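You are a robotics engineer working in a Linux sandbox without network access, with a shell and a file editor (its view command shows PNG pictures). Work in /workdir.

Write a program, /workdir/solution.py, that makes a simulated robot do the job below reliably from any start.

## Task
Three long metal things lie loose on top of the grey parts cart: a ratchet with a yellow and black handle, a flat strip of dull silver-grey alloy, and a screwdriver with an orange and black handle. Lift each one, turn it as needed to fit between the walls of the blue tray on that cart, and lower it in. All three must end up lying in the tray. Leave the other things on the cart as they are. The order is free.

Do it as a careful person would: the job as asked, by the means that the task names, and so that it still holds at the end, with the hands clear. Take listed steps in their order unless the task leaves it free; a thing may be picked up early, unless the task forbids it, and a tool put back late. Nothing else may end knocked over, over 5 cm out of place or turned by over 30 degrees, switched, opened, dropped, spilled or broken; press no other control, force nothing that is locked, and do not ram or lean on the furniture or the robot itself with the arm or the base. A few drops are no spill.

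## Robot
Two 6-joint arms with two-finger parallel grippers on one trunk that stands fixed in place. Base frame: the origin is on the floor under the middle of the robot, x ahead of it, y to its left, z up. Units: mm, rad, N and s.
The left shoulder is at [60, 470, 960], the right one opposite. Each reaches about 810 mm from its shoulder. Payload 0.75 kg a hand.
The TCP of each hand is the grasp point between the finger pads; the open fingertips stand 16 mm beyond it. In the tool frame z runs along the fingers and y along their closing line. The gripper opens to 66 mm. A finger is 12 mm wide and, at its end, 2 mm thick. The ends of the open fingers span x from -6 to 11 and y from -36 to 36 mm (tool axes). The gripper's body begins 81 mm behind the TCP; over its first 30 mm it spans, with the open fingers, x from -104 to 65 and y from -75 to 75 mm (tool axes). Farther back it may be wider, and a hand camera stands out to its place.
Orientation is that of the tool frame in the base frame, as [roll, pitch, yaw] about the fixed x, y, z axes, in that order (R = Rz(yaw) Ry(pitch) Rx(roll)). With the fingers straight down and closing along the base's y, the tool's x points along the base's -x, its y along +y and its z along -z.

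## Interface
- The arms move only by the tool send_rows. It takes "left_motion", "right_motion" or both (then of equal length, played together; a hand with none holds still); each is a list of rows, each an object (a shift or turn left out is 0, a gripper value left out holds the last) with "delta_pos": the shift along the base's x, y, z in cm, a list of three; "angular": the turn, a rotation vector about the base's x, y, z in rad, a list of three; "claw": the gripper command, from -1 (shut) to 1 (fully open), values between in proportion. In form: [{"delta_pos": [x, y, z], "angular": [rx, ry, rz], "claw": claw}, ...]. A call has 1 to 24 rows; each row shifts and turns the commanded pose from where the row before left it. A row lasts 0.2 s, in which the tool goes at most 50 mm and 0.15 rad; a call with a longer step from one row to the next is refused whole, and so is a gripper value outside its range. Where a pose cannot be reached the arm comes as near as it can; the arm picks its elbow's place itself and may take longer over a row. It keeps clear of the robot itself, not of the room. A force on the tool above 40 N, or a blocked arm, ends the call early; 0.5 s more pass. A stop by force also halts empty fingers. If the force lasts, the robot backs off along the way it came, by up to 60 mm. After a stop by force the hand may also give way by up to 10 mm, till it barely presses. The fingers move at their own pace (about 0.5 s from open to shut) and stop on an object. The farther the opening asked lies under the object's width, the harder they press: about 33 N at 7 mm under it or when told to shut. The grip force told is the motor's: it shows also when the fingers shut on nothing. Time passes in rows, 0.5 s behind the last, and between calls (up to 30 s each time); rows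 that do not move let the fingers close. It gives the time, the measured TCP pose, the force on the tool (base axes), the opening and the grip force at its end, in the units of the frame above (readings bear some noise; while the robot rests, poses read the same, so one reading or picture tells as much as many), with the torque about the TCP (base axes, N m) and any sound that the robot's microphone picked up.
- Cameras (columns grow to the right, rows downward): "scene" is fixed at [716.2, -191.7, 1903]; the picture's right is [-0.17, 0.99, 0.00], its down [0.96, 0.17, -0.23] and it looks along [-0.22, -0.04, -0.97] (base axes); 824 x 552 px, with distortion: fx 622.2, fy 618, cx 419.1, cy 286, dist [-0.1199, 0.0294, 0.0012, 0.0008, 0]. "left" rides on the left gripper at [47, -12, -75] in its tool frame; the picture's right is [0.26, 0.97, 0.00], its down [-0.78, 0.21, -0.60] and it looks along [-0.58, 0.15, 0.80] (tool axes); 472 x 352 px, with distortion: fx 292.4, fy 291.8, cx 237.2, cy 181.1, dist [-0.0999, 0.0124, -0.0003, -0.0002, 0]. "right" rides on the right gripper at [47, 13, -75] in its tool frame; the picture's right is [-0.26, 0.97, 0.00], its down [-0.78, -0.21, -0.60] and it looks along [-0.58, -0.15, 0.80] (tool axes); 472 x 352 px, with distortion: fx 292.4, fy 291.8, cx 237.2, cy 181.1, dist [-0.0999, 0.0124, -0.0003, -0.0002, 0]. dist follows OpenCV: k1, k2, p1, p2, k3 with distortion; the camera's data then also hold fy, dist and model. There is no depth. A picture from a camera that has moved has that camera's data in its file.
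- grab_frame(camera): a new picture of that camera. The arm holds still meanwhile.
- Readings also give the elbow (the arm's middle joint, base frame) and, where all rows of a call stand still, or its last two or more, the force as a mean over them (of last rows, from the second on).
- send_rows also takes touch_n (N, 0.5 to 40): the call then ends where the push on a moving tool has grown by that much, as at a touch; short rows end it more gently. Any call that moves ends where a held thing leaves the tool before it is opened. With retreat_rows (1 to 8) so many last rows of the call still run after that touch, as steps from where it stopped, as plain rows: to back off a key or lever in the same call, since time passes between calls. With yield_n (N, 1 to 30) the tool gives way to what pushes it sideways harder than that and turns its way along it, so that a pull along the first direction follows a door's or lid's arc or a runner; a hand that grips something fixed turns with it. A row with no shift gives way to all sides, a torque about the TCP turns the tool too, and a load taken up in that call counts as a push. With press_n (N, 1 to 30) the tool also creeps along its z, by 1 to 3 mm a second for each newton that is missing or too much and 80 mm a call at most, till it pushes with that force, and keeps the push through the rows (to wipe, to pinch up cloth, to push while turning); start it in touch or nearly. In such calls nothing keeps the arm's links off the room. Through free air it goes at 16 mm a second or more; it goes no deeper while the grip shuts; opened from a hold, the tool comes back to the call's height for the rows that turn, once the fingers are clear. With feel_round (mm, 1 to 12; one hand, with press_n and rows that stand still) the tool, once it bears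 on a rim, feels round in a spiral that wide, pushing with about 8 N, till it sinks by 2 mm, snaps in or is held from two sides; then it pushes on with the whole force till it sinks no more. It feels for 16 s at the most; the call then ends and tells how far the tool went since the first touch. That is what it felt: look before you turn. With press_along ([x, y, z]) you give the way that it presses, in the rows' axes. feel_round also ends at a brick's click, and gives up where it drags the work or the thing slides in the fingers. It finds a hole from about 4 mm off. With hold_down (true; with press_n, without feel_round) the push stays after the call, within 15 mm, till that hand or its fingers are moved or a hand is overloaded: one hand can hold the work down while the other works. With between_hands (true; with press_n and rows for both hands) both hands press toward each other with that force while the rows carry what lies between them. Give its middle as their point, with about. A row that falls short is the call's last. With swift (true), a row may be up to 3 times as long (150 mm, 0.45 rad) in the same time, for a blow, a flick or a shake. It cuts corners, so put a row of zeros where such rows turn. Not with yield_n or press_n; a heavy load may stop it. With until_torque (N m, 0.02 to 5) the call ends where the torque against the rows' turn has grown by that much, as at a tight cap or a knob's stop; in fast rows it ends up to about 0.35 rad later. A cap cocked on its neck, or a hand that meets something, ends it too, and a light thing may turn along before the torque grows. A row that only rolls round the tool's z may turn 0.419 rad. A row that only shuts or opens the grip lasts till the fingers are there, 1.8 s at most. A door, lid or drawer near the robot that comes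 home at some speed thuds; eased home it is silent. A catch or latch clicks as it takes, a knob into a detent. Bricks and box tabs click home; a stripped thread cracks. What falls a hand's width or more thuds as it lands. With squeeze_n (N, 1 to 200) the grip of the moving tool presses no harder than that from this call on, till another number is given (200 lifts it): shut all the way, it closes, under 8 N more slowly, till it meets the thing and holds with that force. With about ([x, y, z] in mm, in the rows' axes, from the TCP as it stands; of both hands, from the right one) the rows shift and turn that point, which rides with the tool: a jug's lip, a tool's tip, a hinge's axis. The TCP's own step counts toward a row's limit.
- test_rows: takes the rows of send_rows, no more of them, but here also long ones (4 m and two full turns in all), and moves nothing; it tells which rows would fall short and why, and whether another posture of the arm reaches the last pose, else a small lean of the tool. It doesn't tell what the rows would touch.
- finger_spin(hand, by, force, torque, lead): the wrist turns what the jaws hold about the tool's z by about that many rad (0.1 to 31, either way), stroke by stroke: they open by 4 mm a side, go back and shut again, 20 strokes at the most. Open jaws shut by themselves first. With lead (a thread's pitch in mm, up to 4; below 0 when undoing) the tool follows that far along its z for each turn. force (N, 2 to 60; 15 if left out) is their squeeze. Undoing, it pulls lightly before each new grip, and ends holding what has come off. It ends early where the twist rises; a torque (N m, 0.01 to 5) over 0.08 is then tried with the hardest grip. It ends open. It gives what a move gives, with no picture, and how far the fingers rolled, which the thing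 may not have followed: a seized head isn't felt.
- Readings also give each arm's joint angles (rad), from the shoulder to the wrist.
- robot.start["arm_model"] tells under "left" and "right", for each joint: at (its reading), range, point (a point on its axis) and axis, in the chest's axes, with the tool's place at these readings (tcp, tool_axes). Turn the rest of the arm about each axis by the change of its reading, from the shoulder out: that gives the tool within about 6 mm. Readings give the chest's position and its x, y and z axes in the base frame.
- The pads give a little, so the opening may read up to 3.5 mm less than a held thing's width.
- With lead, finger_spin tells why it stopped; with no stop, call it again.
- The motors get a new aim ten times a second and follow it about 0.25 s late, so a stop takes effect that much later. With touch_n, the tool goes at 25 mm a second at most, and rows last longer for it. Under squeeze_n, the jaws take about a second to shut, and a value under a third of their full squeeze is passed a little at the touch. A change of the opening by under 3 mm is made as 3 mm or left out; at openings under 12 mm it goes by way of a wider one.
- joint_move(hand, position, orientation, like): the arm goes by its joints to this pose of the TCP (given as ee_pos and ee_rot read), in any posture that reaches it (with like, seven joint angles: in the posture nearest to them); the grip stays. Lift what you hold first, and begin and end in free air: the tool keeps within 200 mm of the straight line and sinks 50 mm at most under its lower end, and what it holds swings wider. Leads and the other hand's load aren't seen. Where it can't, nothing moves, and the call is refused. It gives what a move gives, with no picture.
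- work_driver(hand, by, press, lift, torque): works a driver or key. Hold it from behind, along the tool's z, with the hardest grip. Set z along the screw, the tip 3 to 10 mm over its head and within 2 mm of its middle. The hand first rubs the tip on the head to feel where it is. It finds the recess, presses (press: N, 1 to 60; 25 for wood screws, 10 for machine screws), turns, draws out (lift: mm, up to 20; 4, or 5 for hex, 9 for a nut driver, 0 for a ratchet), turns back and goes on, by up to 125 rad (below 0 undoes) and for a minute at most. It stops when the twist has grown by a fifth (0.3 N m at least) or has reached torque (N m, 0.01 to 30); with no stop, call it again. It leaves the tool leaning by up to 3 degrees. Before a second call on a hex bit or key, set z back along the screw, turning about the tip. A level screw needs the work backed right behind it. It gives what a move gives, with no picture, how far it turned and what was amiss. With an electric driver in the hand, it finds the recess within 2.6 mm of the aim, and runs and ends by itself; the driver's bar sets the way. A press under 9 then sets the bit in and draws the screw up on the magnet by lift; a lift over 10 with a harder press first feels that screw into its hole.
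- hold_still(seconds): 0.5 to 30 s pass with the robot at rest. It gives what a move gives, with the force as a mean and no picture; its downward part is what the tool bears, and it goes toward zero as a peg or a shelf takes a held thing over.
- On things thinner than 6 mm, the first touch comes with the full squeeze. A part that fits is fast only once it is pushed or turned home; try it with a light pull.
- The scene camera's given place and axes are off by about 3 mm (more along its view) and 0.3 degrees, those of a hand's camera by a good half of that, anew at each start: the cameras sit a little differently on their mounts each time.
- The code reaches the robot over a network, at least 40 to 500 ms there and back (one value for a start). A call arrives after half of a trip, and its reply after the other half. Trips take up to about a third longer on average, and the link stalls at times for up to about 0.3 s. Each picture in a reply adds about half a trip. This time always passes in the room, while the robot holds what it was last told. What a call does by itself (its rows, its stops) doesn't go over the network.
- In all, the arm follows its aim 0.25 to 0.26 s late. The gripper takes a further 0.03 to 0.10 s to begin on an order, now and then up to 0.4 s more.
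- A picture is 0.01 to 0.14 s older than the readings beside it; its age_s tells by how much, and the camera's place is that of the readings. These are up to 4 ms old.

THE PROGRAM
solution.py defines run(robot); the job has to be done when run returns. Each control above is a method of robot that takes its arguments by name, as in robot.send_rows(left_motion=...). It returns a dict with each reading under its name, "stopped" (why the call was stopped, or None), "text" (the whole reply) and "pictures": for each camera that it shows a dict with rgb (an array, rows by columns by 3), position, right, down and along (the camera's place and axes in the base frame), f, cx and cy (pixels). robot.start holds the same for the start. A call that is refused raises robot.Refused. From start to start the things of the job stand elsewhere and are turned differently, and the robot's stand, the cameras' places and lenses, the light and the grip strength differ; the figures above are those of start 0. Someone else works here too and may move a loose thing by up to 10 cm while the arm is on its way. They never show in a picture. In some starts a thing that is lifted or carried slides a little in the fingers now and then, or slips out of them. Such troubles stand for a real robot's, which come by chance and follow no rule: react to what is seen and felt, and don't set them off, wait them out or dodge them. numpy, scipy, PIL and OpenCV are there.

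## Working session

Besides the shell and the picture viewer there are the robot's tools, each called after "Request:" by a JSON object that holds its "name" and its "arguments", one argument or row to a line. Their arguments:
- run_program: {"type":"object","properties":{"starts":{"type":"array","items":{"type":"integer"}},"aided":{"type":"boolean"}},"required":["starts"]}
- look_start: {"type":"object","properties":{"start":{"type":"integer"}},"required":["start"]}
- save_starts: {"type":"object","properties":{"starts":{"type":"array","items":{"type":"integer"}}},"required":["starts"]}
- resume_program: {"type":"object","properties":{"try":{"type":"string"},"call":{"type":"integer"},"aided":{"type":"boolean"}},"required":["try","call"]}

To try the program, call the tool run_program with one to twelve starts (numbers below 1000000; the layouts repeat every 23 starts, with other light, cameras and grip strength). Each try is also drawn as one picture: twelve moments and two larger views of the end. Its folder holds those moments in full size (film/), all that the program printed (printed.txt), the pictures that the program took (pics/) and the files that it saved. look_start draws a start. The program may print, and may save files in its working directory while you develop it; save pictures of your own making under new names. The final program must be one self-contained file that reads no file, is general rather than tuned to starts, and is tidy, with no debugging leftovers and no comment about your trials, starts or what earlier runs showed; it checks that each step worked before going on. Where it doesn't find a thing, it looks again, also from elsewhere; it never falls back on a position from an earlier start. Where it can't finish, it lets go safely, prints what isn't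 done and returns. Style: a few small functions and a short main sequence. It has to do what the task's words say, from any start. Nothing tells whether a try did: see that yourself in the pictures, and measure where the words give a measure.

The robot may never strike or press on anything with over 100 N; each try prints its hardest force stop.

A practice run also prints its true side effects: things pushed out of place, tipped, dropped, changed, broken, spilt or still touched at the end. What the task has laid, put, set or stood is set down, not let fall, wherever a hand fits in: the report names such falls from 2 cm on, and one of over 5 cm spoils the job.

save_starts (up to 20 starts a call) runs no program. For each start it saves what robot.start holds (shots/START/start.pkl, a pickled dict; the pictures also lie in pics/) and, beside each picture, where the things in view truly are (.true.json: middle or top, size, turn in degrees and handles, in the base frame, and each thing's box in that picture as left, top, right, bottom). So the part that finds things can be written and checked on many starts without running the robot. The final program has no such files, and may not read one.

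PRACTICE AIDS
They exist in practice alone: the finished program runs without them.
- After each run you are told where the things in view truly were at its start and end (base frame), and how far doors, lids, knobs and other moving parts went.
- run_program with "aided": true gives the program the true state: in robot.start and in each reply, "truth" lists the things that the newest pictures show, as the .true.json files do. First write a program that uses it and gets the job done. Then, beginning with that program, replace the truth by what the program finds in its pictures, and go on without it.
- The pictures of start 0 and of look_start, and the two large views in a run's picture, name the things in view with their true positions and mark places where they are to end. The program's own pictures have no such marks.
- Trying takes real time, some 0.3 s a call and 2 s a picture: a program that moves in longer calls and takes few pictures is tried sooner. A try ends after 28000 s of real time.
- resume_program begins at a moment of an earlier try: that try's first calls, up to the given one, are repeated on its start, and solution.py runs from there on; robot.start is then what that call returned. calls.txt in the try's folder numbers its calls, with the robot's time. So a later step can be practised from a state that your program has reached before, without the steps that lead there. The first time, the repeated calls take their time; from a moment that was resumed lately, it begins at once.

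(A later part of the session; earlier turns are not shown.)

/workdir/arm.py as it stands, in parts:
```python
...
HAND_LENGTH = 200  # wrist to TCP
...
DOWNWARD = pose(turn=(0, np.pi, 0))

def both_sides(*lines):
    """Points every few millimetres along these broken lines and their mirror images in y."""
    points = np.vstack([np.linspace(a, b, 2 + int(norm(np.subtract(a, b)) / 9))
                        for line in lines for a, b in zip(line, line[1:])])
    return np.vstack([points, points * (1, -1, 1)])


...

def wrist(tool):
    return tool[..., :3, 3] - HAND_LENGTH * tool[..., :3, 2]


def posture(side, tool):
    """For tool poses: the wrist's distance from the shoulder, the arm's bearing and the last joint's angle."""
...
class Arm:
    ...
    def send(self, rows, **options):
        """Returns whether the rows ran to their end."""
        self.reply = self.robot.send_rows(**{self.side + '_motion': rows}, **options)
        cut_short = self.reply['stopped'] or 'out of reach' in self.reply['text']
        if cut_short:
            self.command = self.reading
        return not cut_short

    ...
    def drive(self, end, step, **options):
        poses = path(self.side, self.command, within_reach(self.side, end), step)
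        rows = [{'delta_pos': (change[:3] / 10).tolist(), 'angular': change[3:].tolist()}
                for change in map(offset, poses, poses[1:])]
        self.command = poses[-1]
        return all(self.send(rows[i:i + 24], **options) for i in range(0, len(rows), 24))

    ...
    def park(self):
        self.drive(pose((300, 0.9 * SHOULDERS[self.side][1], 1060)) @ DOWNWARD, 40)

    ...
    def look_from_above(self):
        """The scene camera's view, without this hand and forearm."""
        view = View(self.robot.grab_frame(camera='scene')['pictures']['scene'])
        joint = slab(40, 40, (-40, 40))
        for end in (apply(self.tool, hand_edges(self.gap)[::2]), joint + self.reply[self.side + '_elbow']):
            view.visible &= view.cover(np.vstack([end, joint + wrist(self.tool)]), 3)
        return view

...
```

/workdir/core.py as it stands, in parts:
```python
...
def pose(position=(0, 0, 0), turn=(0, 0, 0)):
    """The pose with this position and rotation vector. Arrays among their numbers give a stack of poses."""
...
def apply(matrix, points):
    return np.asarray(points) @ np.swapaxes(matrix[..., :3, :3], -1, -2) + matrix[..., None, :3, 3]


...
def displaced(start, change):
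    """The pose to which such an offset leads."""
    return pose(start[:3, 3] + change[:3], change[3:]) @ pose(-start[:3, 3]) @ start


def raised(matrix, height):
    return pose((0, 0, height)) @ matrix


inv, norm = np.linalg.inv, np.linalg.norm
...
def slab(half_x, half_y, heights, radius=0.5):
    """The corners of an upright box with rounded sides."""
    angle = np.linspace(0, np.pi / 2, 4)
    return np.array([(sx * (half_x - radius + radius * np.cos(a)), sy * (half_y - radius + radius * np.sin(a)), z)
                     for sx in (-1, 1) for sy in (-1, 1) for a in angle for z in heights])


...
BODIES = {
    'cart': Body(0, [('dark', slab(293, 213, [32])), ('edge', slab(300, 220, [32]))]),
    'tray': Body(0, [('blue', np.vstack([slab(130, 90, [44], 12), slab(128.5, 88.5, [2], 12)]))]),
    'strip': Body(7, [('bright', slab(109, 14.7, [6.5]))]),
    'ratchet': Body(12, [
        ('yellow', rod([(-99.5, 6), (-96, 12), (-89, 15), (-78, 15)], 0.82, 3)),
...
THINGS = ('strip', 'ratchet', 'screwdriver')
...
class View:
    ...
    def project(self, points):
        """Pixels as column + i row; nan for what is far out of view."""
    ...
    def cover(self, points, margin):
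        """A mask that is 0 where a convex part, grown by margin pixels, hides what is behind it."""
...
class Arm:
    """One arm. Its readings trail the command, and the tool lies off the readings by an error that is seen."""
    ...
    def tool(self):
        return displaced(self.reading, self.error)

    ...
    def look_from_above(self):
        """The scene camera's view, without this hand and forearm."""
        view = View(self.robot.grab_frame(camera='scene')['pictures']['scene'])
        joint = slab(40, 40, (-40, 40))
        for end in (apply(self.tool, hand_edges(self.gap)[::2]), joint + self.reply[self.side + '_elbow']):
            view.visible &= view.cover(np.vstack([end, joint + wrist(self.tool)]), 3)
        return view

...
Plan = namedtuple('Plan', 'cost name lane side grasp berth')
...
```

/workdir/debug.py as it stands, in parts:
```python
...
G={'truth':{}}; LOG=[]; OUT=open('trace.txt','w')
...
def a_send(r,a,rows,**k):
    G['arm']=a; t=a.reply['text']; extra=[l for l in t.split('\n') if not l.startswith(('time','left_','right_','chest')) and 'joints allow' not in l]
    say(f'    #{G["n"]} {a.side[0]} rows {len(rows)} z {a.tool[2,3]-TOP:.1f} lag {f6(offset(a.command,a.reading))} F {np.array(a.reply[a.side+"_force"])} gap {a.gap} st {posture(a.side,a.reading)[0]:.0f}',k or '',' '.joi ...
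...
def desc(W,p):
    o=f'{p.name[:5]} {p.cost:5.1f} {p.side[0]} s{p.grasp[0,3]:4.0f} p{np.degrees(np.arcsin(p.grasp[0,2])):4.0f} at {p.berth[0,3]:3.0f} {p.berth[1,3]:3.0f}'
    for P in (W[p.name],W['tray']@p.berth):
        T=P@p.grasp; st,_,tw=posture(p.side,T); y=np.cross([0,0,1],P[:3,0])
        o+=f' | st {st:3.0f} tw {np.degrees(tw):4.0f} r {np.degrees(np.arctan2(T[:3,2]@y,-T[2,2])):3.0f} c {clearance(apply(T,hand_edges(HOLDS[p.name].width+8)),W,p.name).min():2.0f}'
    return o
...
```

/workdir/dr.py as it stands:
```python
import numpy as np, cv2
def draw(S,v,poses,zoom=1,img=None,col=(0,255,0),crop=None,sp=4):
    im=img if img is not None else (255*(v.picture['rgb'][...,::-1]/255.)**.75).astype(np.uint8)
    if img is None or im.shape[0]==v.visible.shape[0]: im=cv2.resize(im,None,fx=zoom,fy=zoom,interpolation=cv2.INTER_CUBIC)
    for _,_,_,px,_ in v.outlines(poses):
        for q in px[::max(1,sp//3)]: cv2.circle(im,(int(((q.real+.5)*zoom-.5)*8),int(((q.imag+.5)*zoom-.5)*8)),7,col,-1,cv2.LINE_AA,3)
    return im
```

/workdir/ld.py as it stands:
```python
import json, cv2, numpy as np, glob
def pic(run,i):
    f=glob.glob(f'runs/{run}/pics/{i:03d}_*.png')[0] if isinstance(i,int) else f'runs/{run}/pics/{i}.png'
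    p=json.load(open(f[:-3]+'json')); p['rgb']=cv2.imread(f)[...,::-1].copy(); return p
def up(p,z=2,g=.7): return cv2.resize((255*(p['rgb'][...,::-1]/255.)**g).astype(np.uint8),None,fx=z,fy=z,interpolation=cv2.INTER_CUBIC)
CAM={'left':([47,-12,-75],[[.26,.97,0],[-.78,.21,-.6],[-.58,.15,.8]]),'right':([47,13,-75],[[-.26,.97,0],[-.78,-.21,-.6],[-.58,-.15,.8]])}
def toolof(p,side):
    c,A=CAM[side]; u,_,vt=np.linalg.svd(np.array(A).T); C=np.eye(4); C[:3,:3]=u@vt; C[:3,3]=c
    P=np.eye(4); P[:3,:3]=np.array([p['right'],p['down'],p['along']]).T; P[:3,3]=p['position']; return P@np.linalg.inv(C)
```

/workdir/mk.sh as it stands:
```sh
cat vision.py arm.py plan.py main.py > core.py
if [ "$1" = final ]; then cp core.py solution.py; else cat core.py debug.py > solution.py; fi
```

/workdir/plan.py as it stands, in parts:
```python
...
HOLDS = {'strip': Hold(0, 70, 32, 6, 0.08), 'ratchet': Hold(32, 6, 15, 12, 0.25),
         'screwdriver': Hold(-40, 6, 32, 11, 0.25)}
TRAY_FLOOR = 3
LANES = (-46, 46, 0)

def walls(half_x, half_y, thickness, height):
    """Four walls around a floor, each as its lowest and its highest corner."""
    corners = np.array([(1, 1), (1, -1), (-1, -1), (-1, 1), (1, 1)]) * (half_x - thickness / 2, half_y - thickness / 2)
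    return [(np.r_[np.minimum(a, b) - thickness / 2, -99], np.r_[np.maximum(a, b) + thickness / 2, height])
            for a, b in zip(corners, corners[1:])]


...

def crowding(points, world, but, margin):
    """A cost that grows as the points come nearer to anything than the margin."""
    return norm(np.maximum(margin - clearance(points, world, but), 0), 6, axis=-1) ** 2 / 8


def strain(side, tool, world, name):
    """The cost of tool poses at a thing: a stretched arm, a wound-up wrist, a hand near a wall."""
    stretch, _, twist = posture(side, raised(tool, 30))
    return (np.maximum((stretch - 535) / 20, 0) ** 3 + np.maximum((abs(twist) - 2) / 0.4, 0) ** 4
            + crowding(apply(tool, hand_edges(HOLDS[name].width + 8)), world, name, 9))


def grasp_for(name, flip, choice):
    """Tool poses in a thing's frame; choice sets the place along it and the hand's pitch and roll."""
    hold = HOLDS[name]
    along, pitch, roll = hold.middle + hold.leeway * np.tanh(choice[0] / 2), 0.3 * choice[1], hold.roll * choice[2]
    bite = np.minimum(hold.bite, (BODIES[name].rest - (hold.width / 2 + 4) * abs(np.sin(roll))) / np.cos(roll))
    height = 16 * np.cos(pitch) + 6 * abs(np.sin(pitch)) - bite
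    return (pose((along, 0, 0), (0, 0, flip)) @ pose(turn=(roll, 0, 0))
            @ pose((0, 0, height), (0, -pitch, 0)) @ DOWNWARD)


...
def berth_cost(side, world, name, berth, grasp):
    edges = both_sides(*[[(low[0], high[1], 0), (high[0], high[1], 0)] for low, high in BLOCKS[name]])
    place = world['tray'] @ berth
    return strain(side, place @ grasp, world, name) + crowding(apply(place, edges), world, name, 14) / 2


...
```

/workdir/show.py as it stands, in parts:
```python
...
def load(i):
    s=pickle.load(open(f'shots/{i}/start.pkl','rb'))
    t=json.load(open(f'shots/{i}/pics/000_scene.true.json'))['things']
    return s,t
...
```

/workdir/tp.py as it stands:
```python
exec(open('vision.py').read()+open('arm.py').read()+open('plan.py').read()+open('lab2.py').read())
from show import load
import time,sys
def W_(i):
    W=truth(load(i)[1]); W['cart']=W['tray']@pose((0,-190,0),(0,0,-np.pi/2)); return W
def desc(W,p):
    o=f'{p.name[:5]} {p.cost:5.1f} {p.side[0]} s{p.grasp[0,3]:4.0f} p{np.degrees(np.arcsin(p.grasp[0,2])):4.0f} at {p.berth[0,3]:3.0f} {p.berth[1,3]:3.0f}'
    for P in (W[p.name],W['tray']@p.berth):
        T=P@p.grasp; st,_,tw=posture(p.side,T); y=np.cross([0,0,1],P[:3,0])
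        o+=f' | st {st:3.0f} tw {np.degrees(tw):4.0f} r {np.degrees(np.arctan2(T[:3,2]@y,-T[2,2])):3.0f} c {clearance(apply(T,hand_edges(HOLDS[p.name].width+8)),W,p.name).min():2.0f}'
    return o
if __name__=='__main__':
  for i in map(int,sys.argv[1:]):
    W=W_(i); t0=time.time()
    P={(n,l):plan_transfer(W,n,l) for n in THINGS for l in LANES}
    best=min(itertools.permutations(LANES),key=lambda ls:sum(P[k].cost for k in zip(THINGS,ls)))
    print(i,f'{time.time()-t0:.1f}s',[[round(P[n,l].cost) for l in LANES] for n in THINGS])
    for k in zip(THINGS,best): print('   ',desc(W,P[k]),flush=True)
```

```bash
cd /workdir && sed 's/ *\(left\|right\) joints allow.*//' runs/007_start11/trace.txt | sed -n '/PLAN #3 /,/PLAN #77/p' | cut -c1-180
```

```text
PLAN #3 strip  37.4 l s  53 p -29 at   4   4 | st 562 tw  -31 r  -4 c -0 | st 567 tw  117 r  18 c  5
    #4 l rows 2 z 276.3 lag [3.7 -1.6 4.3 | -0.7 0.5 -0.0] F [11.4 -4.4  4.3] gap 45.9 st 394
    #5 l rows 23 z 116.3 lag [-3.7 2.7 -0.7 | -0.6 1.5 -0.1] F [-21.  10.  -1.] gap 45.9 st 533
    #6 l rows 5 z 97.2 lag [-1.5 1.9 3.8 | -1.1 1.2 -0.2] F [-2.   1.3  4.4] gap 45.9 st 532
   locate #7 err [-0.1 -5.5 -7.8 | 3.9 -1.3 -1.3] {'cart': (0.58, 256), 'tray': (0.85, 30), 'strip': (0.79, 141)}
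    #8 l rows 8 z 61.3 lag [-6.3 1.3 -1.2 | -0.4 1.5 -0.5] F [-17.8   6.5   3.2] gap 45.9 st 534
    #9 l rows 2 z 60.7 lag [-5.2 0.9 -1.8 | -0.4 1.7 -0.4] F [-21.8   8.3   1.5] gap 45.9 st 538
   miss [1.1 -0.4 -5.7 | 0.1 0.1 0.1]
   locate #10 err [-1.0 -6.6 -8.9 | 4.3 -1.6 -1.7] {'cart': (0.58, 253), 'tray': (0.71, 30), 'strip': (0.83, 161)}
    #11 l rows 3 z 44.7 lag [-5.1 3.1 -1.6 | -0.2 1.5 -0.6] F [-22.7   9.7   1.7] gap 45.9 st 545
    #12 l rows 1 z 44.3 lag [-4.0 4.3 -2.0 | -0.2 1.3 -0.6] F [-24.1  10.7   1.1] gap 45.9 st 547
   miss [1.1 1.2 -0.1 | 0.0 -0.1 -0.0]
   locate #13 err [-1.5 -6.2 -8.4 | 4.6 -1.8 -1.6] {'cart': (0.58, 224), 'tray': (0.55, 30), 'strip': (0.81, 170)}
    #14 l rows 4 z 30.3 lag [-2.4 5.3 1.4 | -0.6 1.2 -0.3] F [-22.9  10.9   5.2] gap 45.9 st 555
   miss [1.7 1.0 3.4 | -0.4 -0.1 0.3]
      TRUE tray (515.0, 40.0, 811.0) uvz [-0. -0. 23.] yaw -48.0 tilt 0 z 0.0..45.0
   slide #15 strip -0.2 guess in tray [172.3 -41.    7. ]
    #16 l rows 2 z 29.7 lag [-2.1 4.4 0.8 | -0.7 1.1 -0.1] F [-3.2  1.5  4.9] gap 39.7 st 555
    #17 l rows 3 z 16.6 lag [-2.9 5.9 -0.7 | -0.8 1.3 -0.1] F [-24.3  12.4   3.4] gap 39.7 st 558
    #18 l rows 2 z 16.4 lag [-2.5 4.7 -0.9 | -0.7 1.3 -0.3] F [-25.5  11.    2.8] gap 31.3 st 559
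    #19 l rows 16 z 61.8 lag [-7.3 5.2 -37.3 | 0.7 4.4 -0.6] F [ -2.    2.1 -10.4] gap 31.3 st 569
    #20 l rows 7 z 98.5 lag [-5.4 3.4 -36.9 | 0.6 4.4 -0.3] F [ -2.1   1.5 -10.9] gap 31.3 st 571
  pick True 20
    #21 l rows 24 z 102.1 lag [67.5 69.8 -37.2 | 12.9 4.3 -40.0] F [12.2 -9.5 -6.2] gap 31.3 st 548
    #22 l rows 19 z 135.9 lag [-1.7 3.4 -3.4 | 0.7 -0.3 0.0] F [-16.7  25.   -4. ] gap 31.3 st 569
      TRUE tray (512.0, 36.0, 811.0) uvz [ 0.  0. 23.] yaw -48.0 tilt 0 z 0.0..45.0
      TRUE strip (523.0, 50.0, 931.0) uvz [ -3.   17.5 143. ] yaw 93.0 tilt 26 z 125.0..161.0
   inhand #23 [6.5 -2.1 3.2 | 0.0 -3.3 0.3]
   locate #23 err [-2.6 0.6 1.4 | 0.9 -4.3 -0.8] {'cart': (0.58, 156), 'tray': (0.67, 61), 'ratch': (0.54, 44)}
   slide #24 strip 2.9 guess in tray [ 17.2   6.7 136.6]
    #25 l rows 16 z 82.4 lag [-3.3 1.8 -3.5 | 0.5 -0.5 0.2] F [-19.6  27.4  -3.2] gap 31.3 st 582
    #26 l rows 1 z 81.5 lag [-4.1 1.4 -4.4 | 0.7 -0.2 -0.1] F [-12.2  18.4  -0.8] gap 31.3 st 582
   miss [-0.8 -0.4 -1.0 | 0.2 0.3 -0.2]
      TRUE strip (516.0, 41.0, 863.0) uvz [-1.   6.3 75. ] yaw 92.0 tilt 18 z 63.0..87.0
   inhand #27 [4.3 -1.6 3.4 | 0.0 -3.4 0.4]
   locate #27 err [-3.4 0.4 2.5 | 1.2 -4.7 -0.8] {'cart': (0.4, 48), 'tray': (0.79, 57), 'ratch': (0.53, 102)}
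   slide #28 strip 2.4 guess in tray [ 2.8  4.4 70.5]
    #29 l rows 7 z 59.1 lag [-3.5 -0.7 2.3 | 0.2 -0.7 -0.3] F [ 3.5 -6.6  5.9] gap 31.3 st 579
    #30 l rows 1 z 54.6 lag [-4.1 1.1 -2.2 | 0.5 -0.5 -0.0] F [-16.4  22.2   0. ] gap 31.3 st 578
   miss [-0.6 1.8 2.1 | 0.2 0.2 0.3]
      TRUE strip (518.0, 44.0, 835.0) uvz [-1.9  9.8 47. ] yaw 92.0 tilt 18 z 34.0..59.0
   inhand #31 [4.3 -1.8 3.2 | 0.0 -3.4 0.3]
   locate #31 err [-4.3 1.2 2.2 | 1.8 -4.1 -0.9] {'cart': (0.49, 62), 'tray': (0.8, 27), 'ratch': (0.41, 54)}
   slide #32 strip 2.3 guess in tray [ 6.6  7.4 41.6]
    #33 l rows 6 z 35.8 lag [-2.6 1.2 1.1 | 0.1 -0.4 0.3] F [-1.6  1.8  3.6] gap 31.3 st 576
   miss [1.5 0.2 3.3 | -0.4 0.0 0.3]
    #34 l rows 4 z 23.4 lag [-0.7 2.4 5.0 | -0.1 -0.9 0.2] F [ 3.3 -5.7  9.1] gap 31.3 st 574
  put True 34
    #35 l rows 2 z 24.2 lag [-0.1 2.3 5.8 | 0.1 -1.3 -0.2] F [-13.5  22.    5.6] gap 38.8 st 573
    #36 l rows 13 z 88.8 lag [-2.4 6.0 -28.3 | 2.8 0.6 0.3] F [-0.6  3.3 -8.1] gap 39.1 st 572
    #37 l rows 23 z 272.6 lag [0.9 -2.0 -1.6 | -0.8 1.0 0.1] F [ 3.1 -1.1 -7.5] gap 39.1 st 388
      TRUE tray (508.0, 39.0, 811.0) uvz [ 0.  0. 23.] yaw -49.0 tilt 0 z 0.0..45.0
      TRUE strip (518.0, 43.0, 799.0) uvz [ 3.5 10.2 11. ] yaw 91.0 tilt 0 z 4.0..18.0
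  find #38 cart 0.61 [ 644.3 -102.8  788. ] 131.5
  find #38 tray 0.84 [510.   39.1 788. ] 40.9
  find #38 strip 0.90 [520.   41.9 795. ] 41.1
  find #38 ratchet 0.48 [626.6 -79.  800. ] -139.1
  find #38 screwdriver 0.48 [ 409.4 -108.   803. ] -52.9
PLAN #38 screw  20.7 r s -41 p  27 at  -3  44 | st 535 tw -122 r   2 c  0 | st 552 tw  -11 r   8 c  5
    #39 r rows 2 z 269.4 lag [1.2 -1.8 -2.6 | -1.1 1.1 -0.0] F [ 2.8  0.1 -3.4] gap 45.9 st 388
    #40 r rows 24 z 131.5 lag [-0.8 -30.5 10.0 | -0.1 2.3 4.0] F [-10.9 -21.9  -2.9] gap 45.9 st 539
    #41 r rows 2 z 120.5 lag [-0.1 -4.3 -1.0 | -1.8 0.8 -0.1] F [-11.9 -27.4  -3.6] gap 45.9 st 566
    #42 r rows 7 z 101.3 lag [0.2 -1.2 3.3 | -1.4 0.6 -0.3] F [3.3 7.4 7. ] gap 45.9 st 561
   locate #43 err [5.9 4.1 3.8 | -1.6 -0.7 -1.6] {'cart': (0.57, 256), 'tray': (0.77, 30), 'strip': (0.7, 56), 'screw': (0.34, 180)}
    #44 r rows 9 z 49.7 lag [-3.7 -3.9 -17.2 | -3.5 1.5 -0.4] F [10.9 24.2 -3.2] gap 45.9 st 537
    #45 r rows 3 z 48.0 lag [-4.0 -4.4 -18.9 | -3.6 1.6 -0.1] F [11.5 25.7 -4.7] gap 45.9 st 534
   miss [-0.3 -0.5 -22.2 | -0.1 0.2 0.2]
   locate #46 err [4.0 6.3 6.3 | -1.9 -0.2 -1.3] {'cart': (0.49, 243), 'tray': (0.79, 30), 'strip': (0.84, 45), 'screw': (0.33, 241)}
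    #47 r rows 4 z 48.5 lag [-3.7 -4.5 -18.3 | -3.3 2.0 -0.4] F [12.  24.2 -5.4] gap 45.9 st 527
   miss [0.3 -0.1 0.7 | 0.3 0.3 -0.3]
   locate #48 err [3.1 6.2 6.2 | -2.0 -0.1 -0.9] {'cart': (0.49, 237), 'tray': (0.56, 30), 'strip': (0.79, 61), 'screw': (0.31, 246)}
    #49 r rows 5 z 40.9 lag [-2.3 -1.7 -7.3 | -2.4 1.5 -0.1] F [ 7.4 13.9  0.2] gap 45.9 st 524
    #50 r rows 2 z 39.6 lag [-1.1 -0.7 -8.6 | -1.7 1.0 -0.3] F [ 5.5 11.6 -2. ] gap 45.9 st 523
   miss [1.2 1.1 9.7 | 0.7 -0.5 -0.2]
   slide #51 screwdriver -0.0 guess in tray [-172.3  -45.4   15. ]
    #52 r rows 2 z 39.3 lag [-1.2 -1.2 -8.9 | -1.9 0.9 -0.2] F [ 7.4 13.5 -2.4] gap 40.0 st 523
    #53 r rows 4 z 34.2 lag [-0.7 0.0 4.3 | -1.0 0.3 -0.3] F [1.9 5.4 5.6] gap 40.0 st 520
    #54 r rows 2 z 34.1 lag [-0.6 -0.1 4.2 | -1.0 0.3 -0.1] F [-4.2 -7.1  6. ] gap 31.6 st 520
    #55 r rows 15 z 73.2 lag [-2.8 -6.5 -23.6 | -3.8 1.7 -0.1] F [-0.5 -0.3 -9.9] gap 31.6 st 529
    #56 r rows 6 z 99.7 lag [-1.9 -6.1 -24.9 | -4.2 2.1 -0.2] F [-1.1 -0.4 -9.9] gap 31.6 st 534
  pick True 56
    #57 r rows 24 z 122.6 lag [6.7 -19.1 -6.3 | -2.7 0.6 -13.8] F [-14.3 -18.4   1.1] gap 31.6 st 541
    #58 r rows 4 z 124.0 lag [-1.4 -2.6 -4.9 | -1.2 -0.2 -0.5] F [-14.8 -17.4  -0.3] gap 31.6 st 544
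      TRUE screwdriver (471.0, 78.0, 895.0) uvz [-53.7  -2.3 107. ] yaw 94.0 tilt 6 z 82.0..132.0
   inhand #59 [8.8 -1.7 6.3 | 0.0 -5.7 0.6]
   locate #59 err [0.9 7.7 -1.3 | -0.9 -1.7 -1.4] {'cart': (0.65, 106), 'tray': (0.67, 41), 'strip': (0.75, 62), 'ratch': (0.53, 12)}
   slide #60 screwdriver -24.0 guess in tray [ -9.2  48.7 113.7]
    #61 r rows 11 z 83.4 lag [-1.8 -2.9 -5.4 | -1.1 -0.1 -0.3] F [-23.4 -28.   -2.5] gap 31.6 st 584
   miss [-0.8 -0.7 -0.5 | 0.1 0.1 0.2]
      TRUE screwdriver (496.0, 93.0, 857.0) uvz [-48.6  26.4  69. ] yaw 94.0 tilt 3 z 51.0..86.0
   inhand #62 [0.2 0.7 11.2 | -0.0 -3.4 -0.9]
   locate #62 err [1.1 4.2 -2.0 | -0.3 -1.6 -1.4] {'cart': (0.58, 127), 'tray': (0.78, 58), 'strip': (0.73, 73)}
   slide #63 screwdriver -12.0 guess in tray [26.4 41.6 77. ]
    #64 r rows 6 z 33.4 lag [0.7 -7.0 -26.0 | -2.3 0.9 -0.6] F [23.1 25.9 -3.7] gap 31.6 st 567
    #65 r rows 3 z 33.1 lag [2.5 -9.6 -26.3 | -2.6 1.0 -0.9] F [21.7 23.4 -3.1] gap 31.6 st 564
    #66 r rows 1 z 33.0 lag [-1.0 -6.6 -26.4 | -2.5 0.8 -0.6] F [19.9 23.7 -1.8] gap 31.6 st 563
    #67 r rows 1 z 33.1 lag [-4.6 -4.8 -26.3 | -2.4 0.8 -0.3] F [-1.3 -1.2 -6.6] gap 31.6 st 563
    #68 r rows 1 z 33.5 lag [-4.8 -6.2 -25.9 | -2.6 1.1 -0.1] F [ -9.2 -10.8  -6. ] gap 31.6 st 563
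   miss [-0.3 -1.4 -20.5 | -0.1 0.3 0.2]
      TRUE tray (508.0, 41.0, 811.0) uvz [ 0.  0. 23.] yaw -49.0 tilt 0 z 0.0..45.0
      TRUE screwdriver (481.0, 82.0, 808.0) uvz [-48.7   6.5  20. ] yaw 94.0 tilt 2 z 3.0..37.0
   inhand #69 [3.9 0.4 9.4 | 0.0 -2.0 -0.8]
   locate #69 err [-1.2 3.8 -0.7 | -0.3 -1.6 -1.9] {'cart': (0.4, 159), 'tray': (0.51, 77), 'strip': (0.72, 120)}
   slide #70 screwdriver -12.0 guess in tray [ 2.4 44.3 28.6]
    #71 r rows 2 z 51.9 lag [-2.4 -4.2 -8.0 | -1.2 0.3 -0.5] F [-16.7 -19.9   1.1] gap 31.6 st 568
    #72 r rows 2 z 54.4 lag [-1.0 -4.1 -5.5 | -0.9 -0.2 -0.3] F [-20.9 -25.7  -0.1] gap 31.6 st 570
   miss [1.4 0.1 20.4 | 0.2 -0.4 0.1]
    #73 r rows 5 z 34.2 lag [2.6 -1.3 7.7 | -0.1 -1.0 -0.5] F [3.6 5.4 9.2] gap 31.6 st 570
  put True 73
    #74 r rows 2 z 33.4 lag [2.6 -1.5 6.9 | -0.0 -1.0 -0.6] F [ 7.9  9.  -0.3] gap 39.4 st 569
    #75 r rows 10 z 100.6 lag [-0.2 -0.2 -27.3 | -2.3 0.8 -0.3] F [18.7 21.9 -3.4] gap 39.4 st 554
    #76 r rows 20 z 272.2 lag [5.4 1.7 0.9 | -0.8 -0.0 0.1] F [13.7  3.5  5.2] gap 39.4 st 392
      TRUE screwdriver (487.0, 89.0, 807.0) uvz [-50.   15.6  19. ] yaw 96.0 tilt 0 z 4.0..35.0
  find #77 cart 0.61 [ 644.2 -102.8  788. ] 131.5
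  find #77 tray 0.86 [510.   40.7 788. ] 40.7
  find #77 strip 0.91 [520.8  43.9 795. ] 41.0
  find #77 ratchet 0.48 [626.6 -79.  800. ] -139.0
  find #77 screwdriver 0.52 [490.3  87.3 803. ] 48.2
PLAN #77 ratch   7.5 r s  33 p -30 at  -4 -50 | st 553 tw    0 r  10 c 10 | st 543 tw  -19 r  12 c  6
```

```bash
cd /workdir && export OMP_NUM_THREADS=1
cat > t6.py <<'E'
from core import *
from ld import *
from dr import draw
import pickle
def fake(e):
    a=Arm.__new__(Arm); a.side=e['side']; a.reply=e['reply']; a.error=e['error']; return a
class R:
    def __init__(s,p): s.p=p
    def grab_frame(s,camera): return {'pictures':{camera:s.p}}
def crop(im,v,c,z,h=75,w=105):
    q=v.project(c); x,y=int(q.real),int(q.imag); im=cv2.copyMakeBorder(im,h*z,h*z,w*z,w*z,0); return im[y*z:(y+2*h)*z,x*z:(x+2*w)*z]
def grid(ims,n):
    ims=ims+[ims[0]*0]*(-len(ims)%n); cv2.imwrite('r.png',np.vstack([np.hstack(ims[i:i+n]) for i in range(0,len(ims),n)]))
if __name__=='__main__':
  ims=[]
  for run,ns in (('007_start5',(49,80,88)),('007_start11',(28,60,70,38,15,51))):
    L={e['n']:e for e in pickle.load(open(f'runs/{run}/log.pkl','rb'))}
    for n in ns:
        e=L[n]; a=fake(e); a.robot=R(pic(run,n)); v=a.look_from_above(); p=Plan(*e['plan'])
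        P={p.name:a.tool@inv(p.grasp)} if e['stage']=='put' else {p.name:e['world'][p.name]}
        if n==38: P={'screwdriver':L[43]['world']['screwdriver']}
        im=draw(None,v,P,3); c,_=cv2.findContours(cv2.resize(1-v.visible,None,fx=3,fy=3),0,1); cv2.drawContours(im,c,-1,(0,0,255))
        ims.append(crop(im,v,list(P.values())[0][:3,3],3,90))
  grid(ims,3)
E
python3 t6.py
```

```text
Traceback (most recent call last):
  File "/workdir/t6.py", line 19, in <module>
    e=L[n]; a=fake(e); a.robot=R(pic(run,n)); v=a.look_from_above(); p=Plan(*e['plan'])
                                 ~~~^^^^^^^
  File "/workdir/ld.py", line 3, in pic
    f=glob.glob(f'runs/{run}/pics/{i:03d}_*.png')[0] if isinstance(i,int) else f'runs/{run}/pics/{i}.png'
      ~~~~~~~~~~~~~~~~~~~~~~~~~~~~~~~~~~~~~~~~~~~^^^
IndexError: list index out of range
```

View /workdir/r.png

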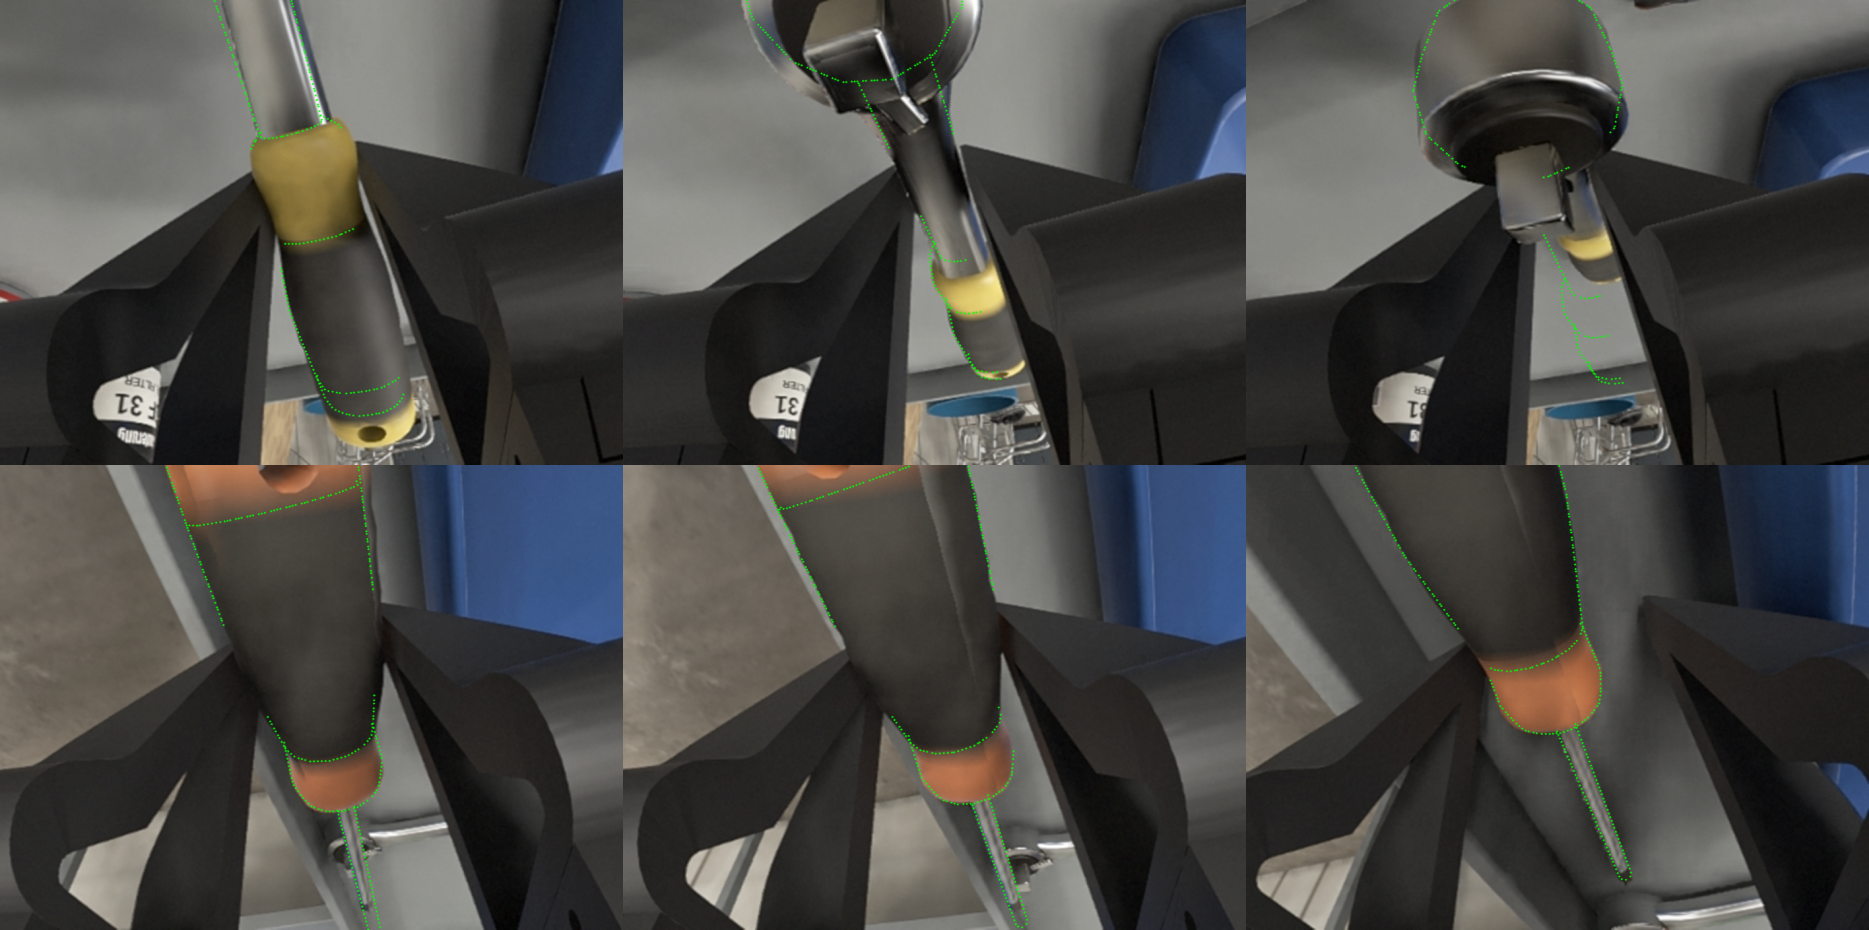

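```bash
cd /workdir && for d in runs/007_*; do ls $d | tr '\n' ' '; ls $d/pics | grep png | tr '\n' ' '; echo; done; sed -n '44,50p' runs/007_start5/calls.txt; du -sh runs; df -h . | tail -1
```

```text
calls.txt film film.png log.pkl pics printed.txt solution.py trace.txt 000_left.png 000_right.png 000_scene.png 003_scene.png 009_left.png 013_left.png 016_left.png 018_scene.png 028_left.png 029_scene.png 032_left.png 034_scene.png 037_left.png 038_scene.png 046_scene.png 053_right.png 057_right.png 059_right.png 063_scene.png 073_right.png 074_scene.png 076_right.png 077_scene.png 083_right.png 084_scene.png 092_scene.png 097_right.png 100_right.png 102_right.png 104_scene.png 112_right.png 113_scene.png 117_right.png 118_scene.png 120_right.png 121_scene.png 129_scene.png 
calls.txt film film.png log.pkl pics printed.txt solution.py trace.txt 000_left.png 000_right.png 000_scene.png 003_scene.png 009_right.png 014_scene.png 024_right.png 033_scene.png 044_right.png 050_scene.png 057_right.png 063_scene.png 075_right.png 081_scene.png 086_left.png 088_left.png 091_left.png 096_scene.png 103_scene.png 108_left.png 111_left.png 115_left.png 121_scene.png 
calls.txt film film.png log.pkl pics printed.txt solution.py trace.txt 000_left.png 000_right.png 000_scene.png 003_scene.png 010_left.png 013_left.png 019_left.png 021_scene.png 031_scene.png 038_left.png 041_left.png 044_left.png 047_scene.png 055_left.png 056_scene.png 058_left.png 059_scene.png 061_left.png 062_scene.png 072_scene.png 077_left.png 080_left.png 083_left.png 085_scene.png 094_left.png 095_scene.png 098_left.png 099_scene.png 102_left.png 103_scene.png 115_scene.png 120_left.png 122_left.png 125_left.png 129_scene.png 138_left.png 139_scene.png 141_left.png 142_scene.png 146_left.png 147_scene.png 154_scene.png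 
44 101.8 s send_rows
45 101.8 s grab_frame
46 102.1 s grab_frame
47 104.5 s send_rows
48 104.7 s grab_frame
49 105.0 s grab_frame
50 107.7 s send_rows
162M	runs
/dev/vda        252G  1.6G   80G   2% /
```

```bash
cd /workdir && export OMP_NUM_THREADS=1 && cat >> ld.py <<'E'
import pickle, functools
@functools.cache
def log(run):
    L=[e for e in pickle.load(open(f'runs/{run}/log.pkl','rb')) if 'cam' in e]
    for e,f in zip(L,sorted(glob.glob(f'runs/{run}/pics/*.png'))[3:]): e['file']=f.split('/')[-1][:-4]
    return {e['n']:e for e in L}
def picn(run,n): return pic(run,log(run)[n]['file'])
E
sed -i 's/R(pic(run,n))/R(picn(run,n))/' t6.py; python3 t6.py && echo ok
```

```text
ok
```

View /workdir/r.png

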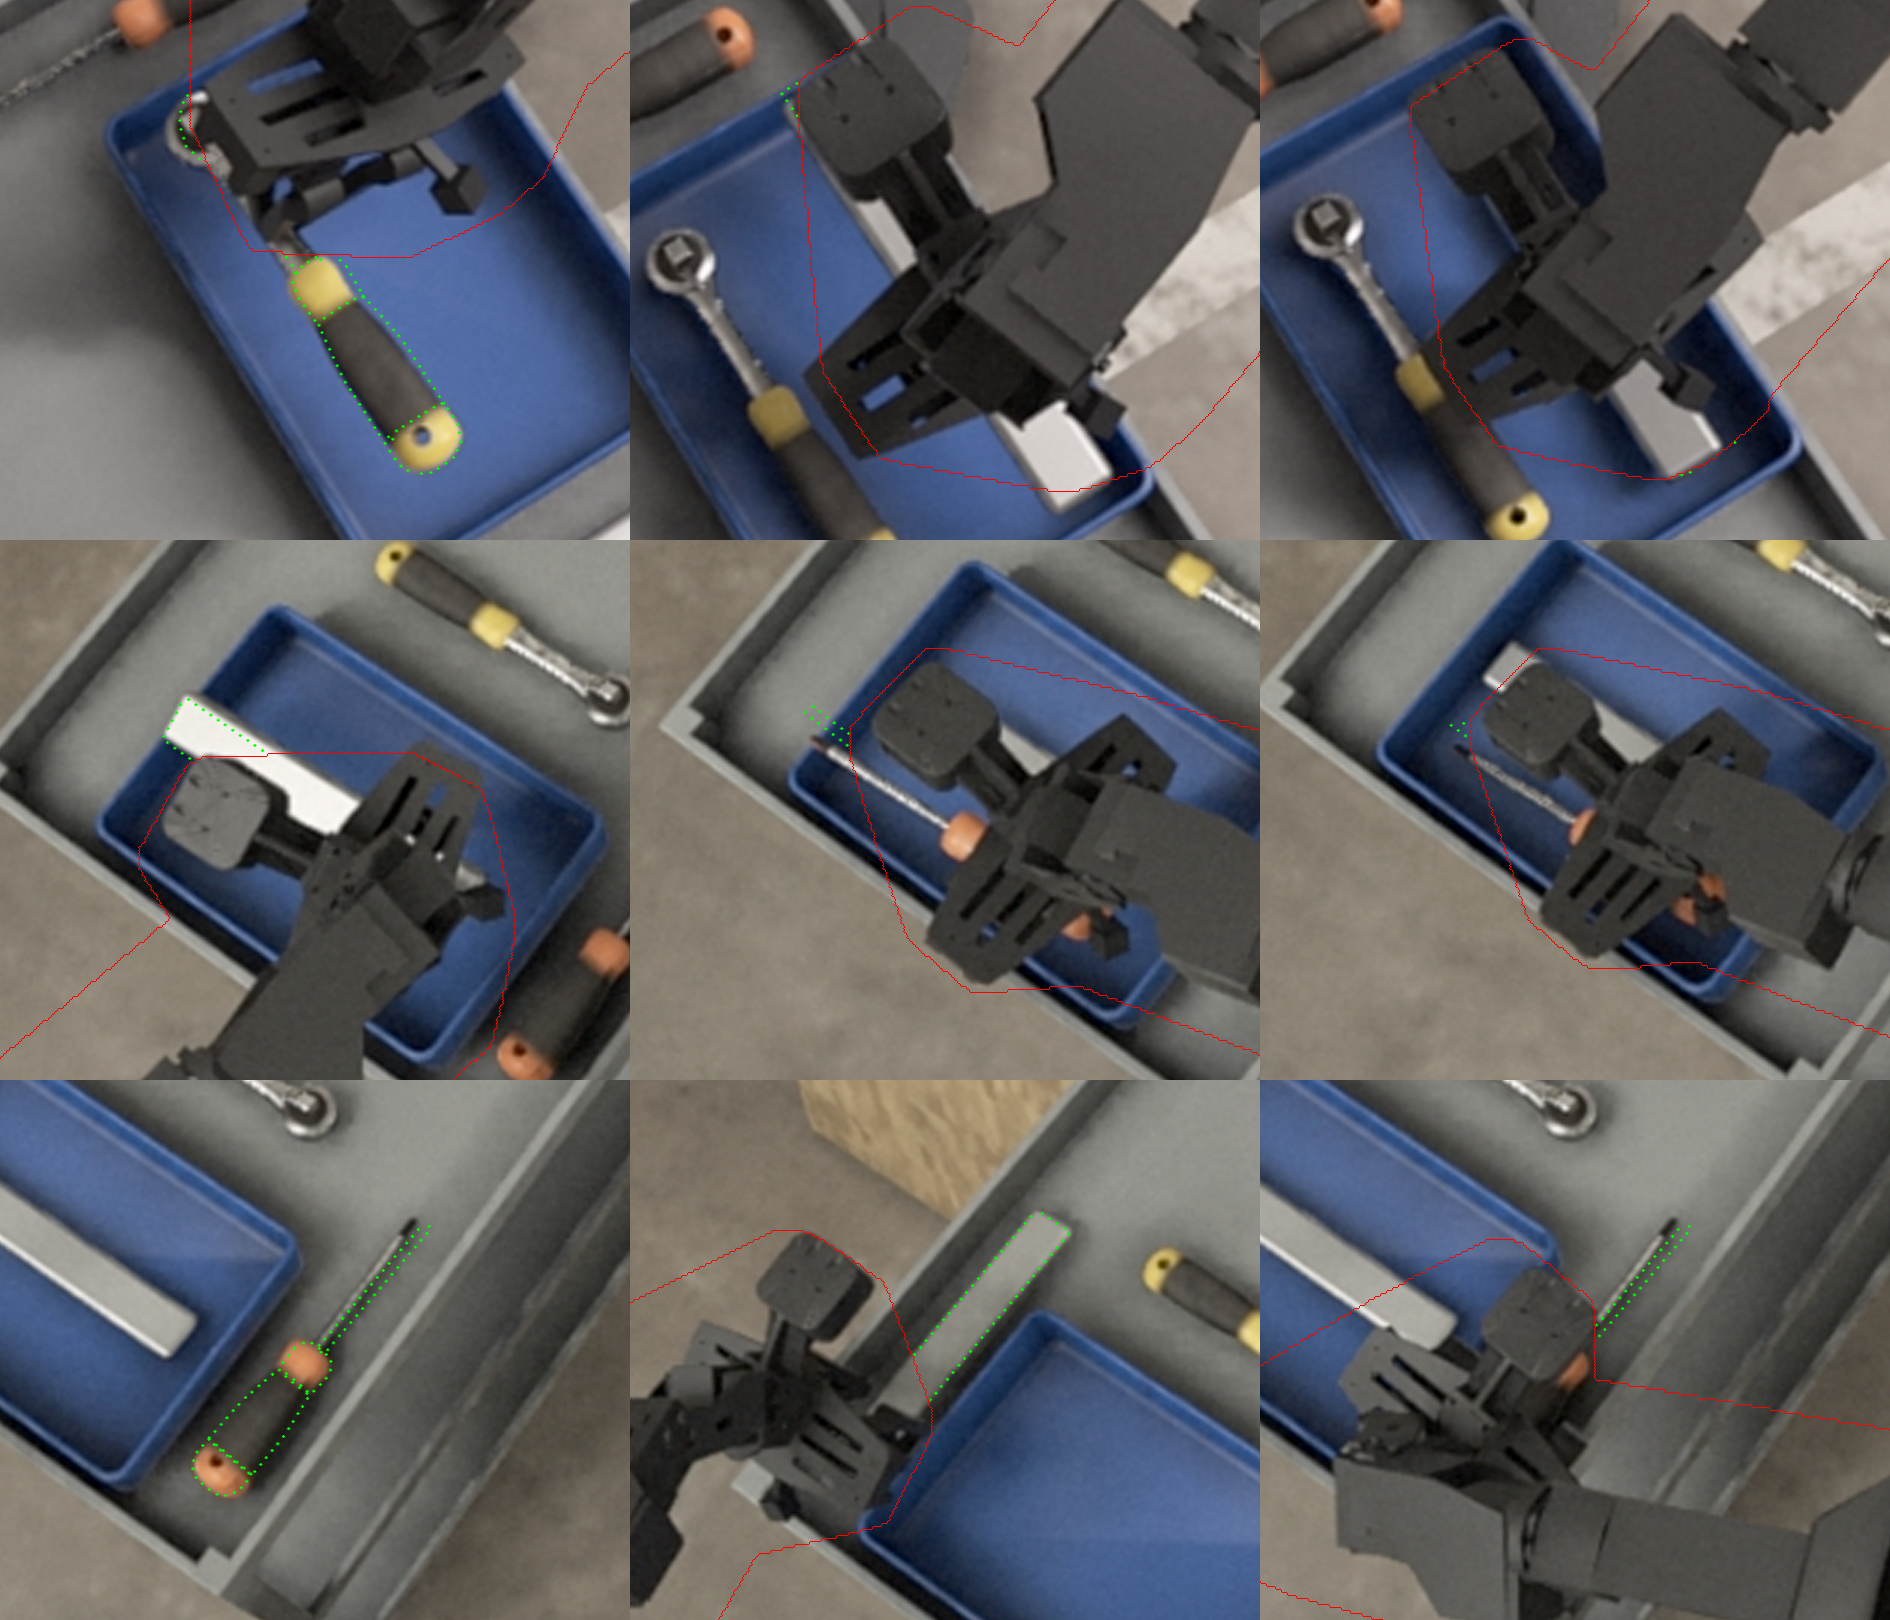

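```bash
cd /workdir && export OMP_NUM_THREADS=1 && python3 - <<'E'
s=open('plan.py').read()
a=s.index('def walls('); b=s.index('def crowding')
s=s[:a]+'''WALLS = {'cart': (296.5, 216.5, 7, 32), 'tray': (128.5, 88.5, 3, 45)}  # half length and width, thickness, height
BLOCKS = {name: [(points.min(0), points.max(0)) for _, points in BODIES[name].parts] for name in THINGS}


def clearance(points, world):
    """Each point's distance from the nearest thing or wall, negative beyond a wall as seen from the first point."""
    room = np.inf
    for name, place in world.items():
        x, y, z = np.moveaxis(apply(inv(place), points), -1, 0)
        if name in WALLS:
            half_x, half_y, thickness, height = WALLS[name]
            inside = np.minimum(half_x - abs(x), half_y - abs(y))
            side = 1 if name == 'cart' else np.sign(inside[..., :1])
            room = np.minimum(room, np.maximum(side * inside - thickness / 2, z - height))
        for low, high in BLOCKS.get(name, ()):
            room = np.minimum(room, np.max([low[0] - x, x - high[0], abs(y) - high[1], z - high[2]], 0))
    return room


def without(world, name):
    return {key: place for key, place in world.items() if key != name}


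'''+s[b:]
s=s.replace('def crowding(points, world, but, margin)','def crowding(points, world, margin)').replace('clearance(points, world, but), 0)','clearance(points, world), 0)')
a=s.index('def strain('); b=s.index('def grasp_for')
s=s[:a]+'''def strain(side, tool, world, name):
    """The cost of tool poses at a thing: a stretched arm, a wound-up wrist, a hand lying flat or near a wall."""
    stretch, _, twist = posture(side, raised(tool, 20))
    excess = [(stretch - 535) / 22, (stretch - 572) / 4, (abs(twist) - 2) / 0.3, (0.76 + tool[..., 2, 2]) / 0.025]
    edges = apply(tool, hand_edges(HOLDS[name].width + 8))
    return (np.maximum(excess, 0) ** 3).sum(0) + crowding(edges, without(world, name), 9)


'''+s[b:]
s=s.replace('crowding(apply(place, edges), world, name, 14)','crowding(apply(place, edges), without(world, name), 14)').replace('TRAY_FLOOR = 3','TRAY_FLOOR = 4')
s=s.replace("6, axis=-1) ** 2 / 8","8, axis=-1) ** 3 / (6 * margin)")
open('plan.py','w').write(s)
s=open('arm.py').read()
a=s.index('def both_sides('); b=s.index('def wrist(')
s=s[:a]+'''def both_sides(line, spacing=9):
    """Points along a broken line and along its mirror image in y."""
    points = np.vstack([np.linspace(a, b, 2 + int(norm(np.subtract(a, b)) / spacing)) for a, b in zip(line, line[1:])])
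    return np.vstack([points, points * (1, -1, 1)])


# The convex parts behind the fingers, in the tool frame: their rail, and a camera on either side.
HAND = [both_sides([(-20, 75, -105), (-20, 75, -81), (-20, 0, -81), (20, 0, -81), (20, 75, -81), (20, 75, -105)], 25),
        both_sides([(37, 25, -77), (62, 25, -77), (62, 25, -100)], 15),
        both_sides([(-20, 12, -103), (-104, 25, -103), (-110, 25, -135)], 20)]


def hand_edges(gap):
    """The outer edges of the open fingers and the hand, beginning at a fingertip."""
    tip, root = gap / 2 + 2, gap / 2 + 28
    return np.vstack([both_sides([(x, tip, 16), (back, root, -45)], 4) for x, back in ((-3, -20), (8, 27))] + HAND)


'''+s[b:]
s=s.replace('''        joint = slab(40, 40, (-40, 40))
        for end in (apply(self.tool, hand_edges(self.gap)[::2]), joint + self.reply[self.side + '_elbow']):
            view.visible &= view.cover(np.vstack([end, joint + wrist(self.tool)]), 3)
''','''        forearm = np.vstack([slab(32, 32, (-20, 20), 32) + end for end in (wrist(self.tool), self.reply[self.side + '_elbow'])])
        for part in [forearm] + [apply(self.tool, part) for part in HAND + [slab(25, 35, (-50, -HAND_LENGTH))]]:
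            view.visible &= view.cover(part, 2)
''')
s=s.replace('''        cut_short = self.reply['stopped'] or 'out of reach' in self.reply['text']
        if cut_short:
            self.command = self.reading
        return not cut_short''','''        if self.reply['stopped']:
            self.command = self.reading
        return not self.reply['stopped']''')
open('arm.py','w').write(s)
for f in ('debug.py','tp.py'):
    s=open(f).read().replace(',W,p.name).min()',',without(W,p.name)).min()'); 
    s=s.replace("G['arm']=a; t=","LOG.append(dict(n=G['n'],side=a.side,command=a.command,reading=a.reading,q=a.reply[a.side+'_joint angles'],rows=rows,F=a.reply[a.side+'_force'],M=a.reply[a.side+'_moment'],stage=G.get('stage'))); G['arm']=a; t=")
    open(f,'w').write(s)
E
sh mk.sh; python3 tp.py 1 3 5 9 10 11 > a.txt & python3 tp.py 13 15 18 20 0 > b.txt; wait; cat a.txt b.txt
cat core.py > solution.py; cat >> solution.py <<'E'
import pickle
def run(robot):
    L=[]; rng=np.random.default_rng(1)
    for side,sg in (('left',1),('right',-1)):
        a=Arm(robot,side); a.park()
        for r,pitch,yaw in ((480,0,0),(660,.55,0),(555,0,1.5)):
            b=-.7*sg; T=pose((60+r*np.cos(b),470*sg+r*np.sin(b),930),(0,0,b+yaw))@pose(turn=(0,-pitch,0))@DOWNWARD
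            a.drive(T,35)
            for k in range(16):
                if k%2==0: d=rng.normal(size=6)*[8,8,14,.04,.04,.04]
                a.drive(displaced(T,d*(1+.3*(k%2))),8 if k<10 else 3)
                L.append((side,a.command,a.reading,a.reply[side+'_joint angles'],a.reply[side+'_force'],a.reply[side+'_moment']))
            if pitch:
                t=robot.test_rows(**{side+'_motion':[{'delta_pos':[.3*np.cos(b),.3*np.sin(b),0]}]*24}); print(posture(side,a.command)[0],t['text'][:300])
        a.park()
    pickle.dump((robot.start['arm_model'],L),open('fr.pkl','wb'))
E
```

```text
Traceback (most recent call last):
  File "/workdir/tp.py", line 15, in <module>
    P={(n,l):plan_transfer(W,n,l) for n in THINGS for l in LANES}
             ~~~~~~~~~~~~~^^^^^^^
  File "<string>", line 506, in plan_transfer
  File "<string>", line 490, in cheapest
  File "<string>", line 505, in cost
  File "<string>", line 480, in berth_cost
TypeError: both_sides() takes from 1 to 2 positional arguments but 5 were given
Traceback (most recent call last):
  File "/workdir/tp.py", line 15, in <module>
    P={(n,l):plan_transfer(W,n,l) for n in THINGS for l in LANES}
             ~~~~~~~~~~~~~^^^^^^^
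  File "<string>", line 506, in plan_transfer
  File "<string>", line 490, in cheapest
  File "<string>", line 505, in cost
  File "<string>", line 480, in berth_cost
TypeError: both_sides() takes from 1 to 2 positional arguments but 5 were given
```

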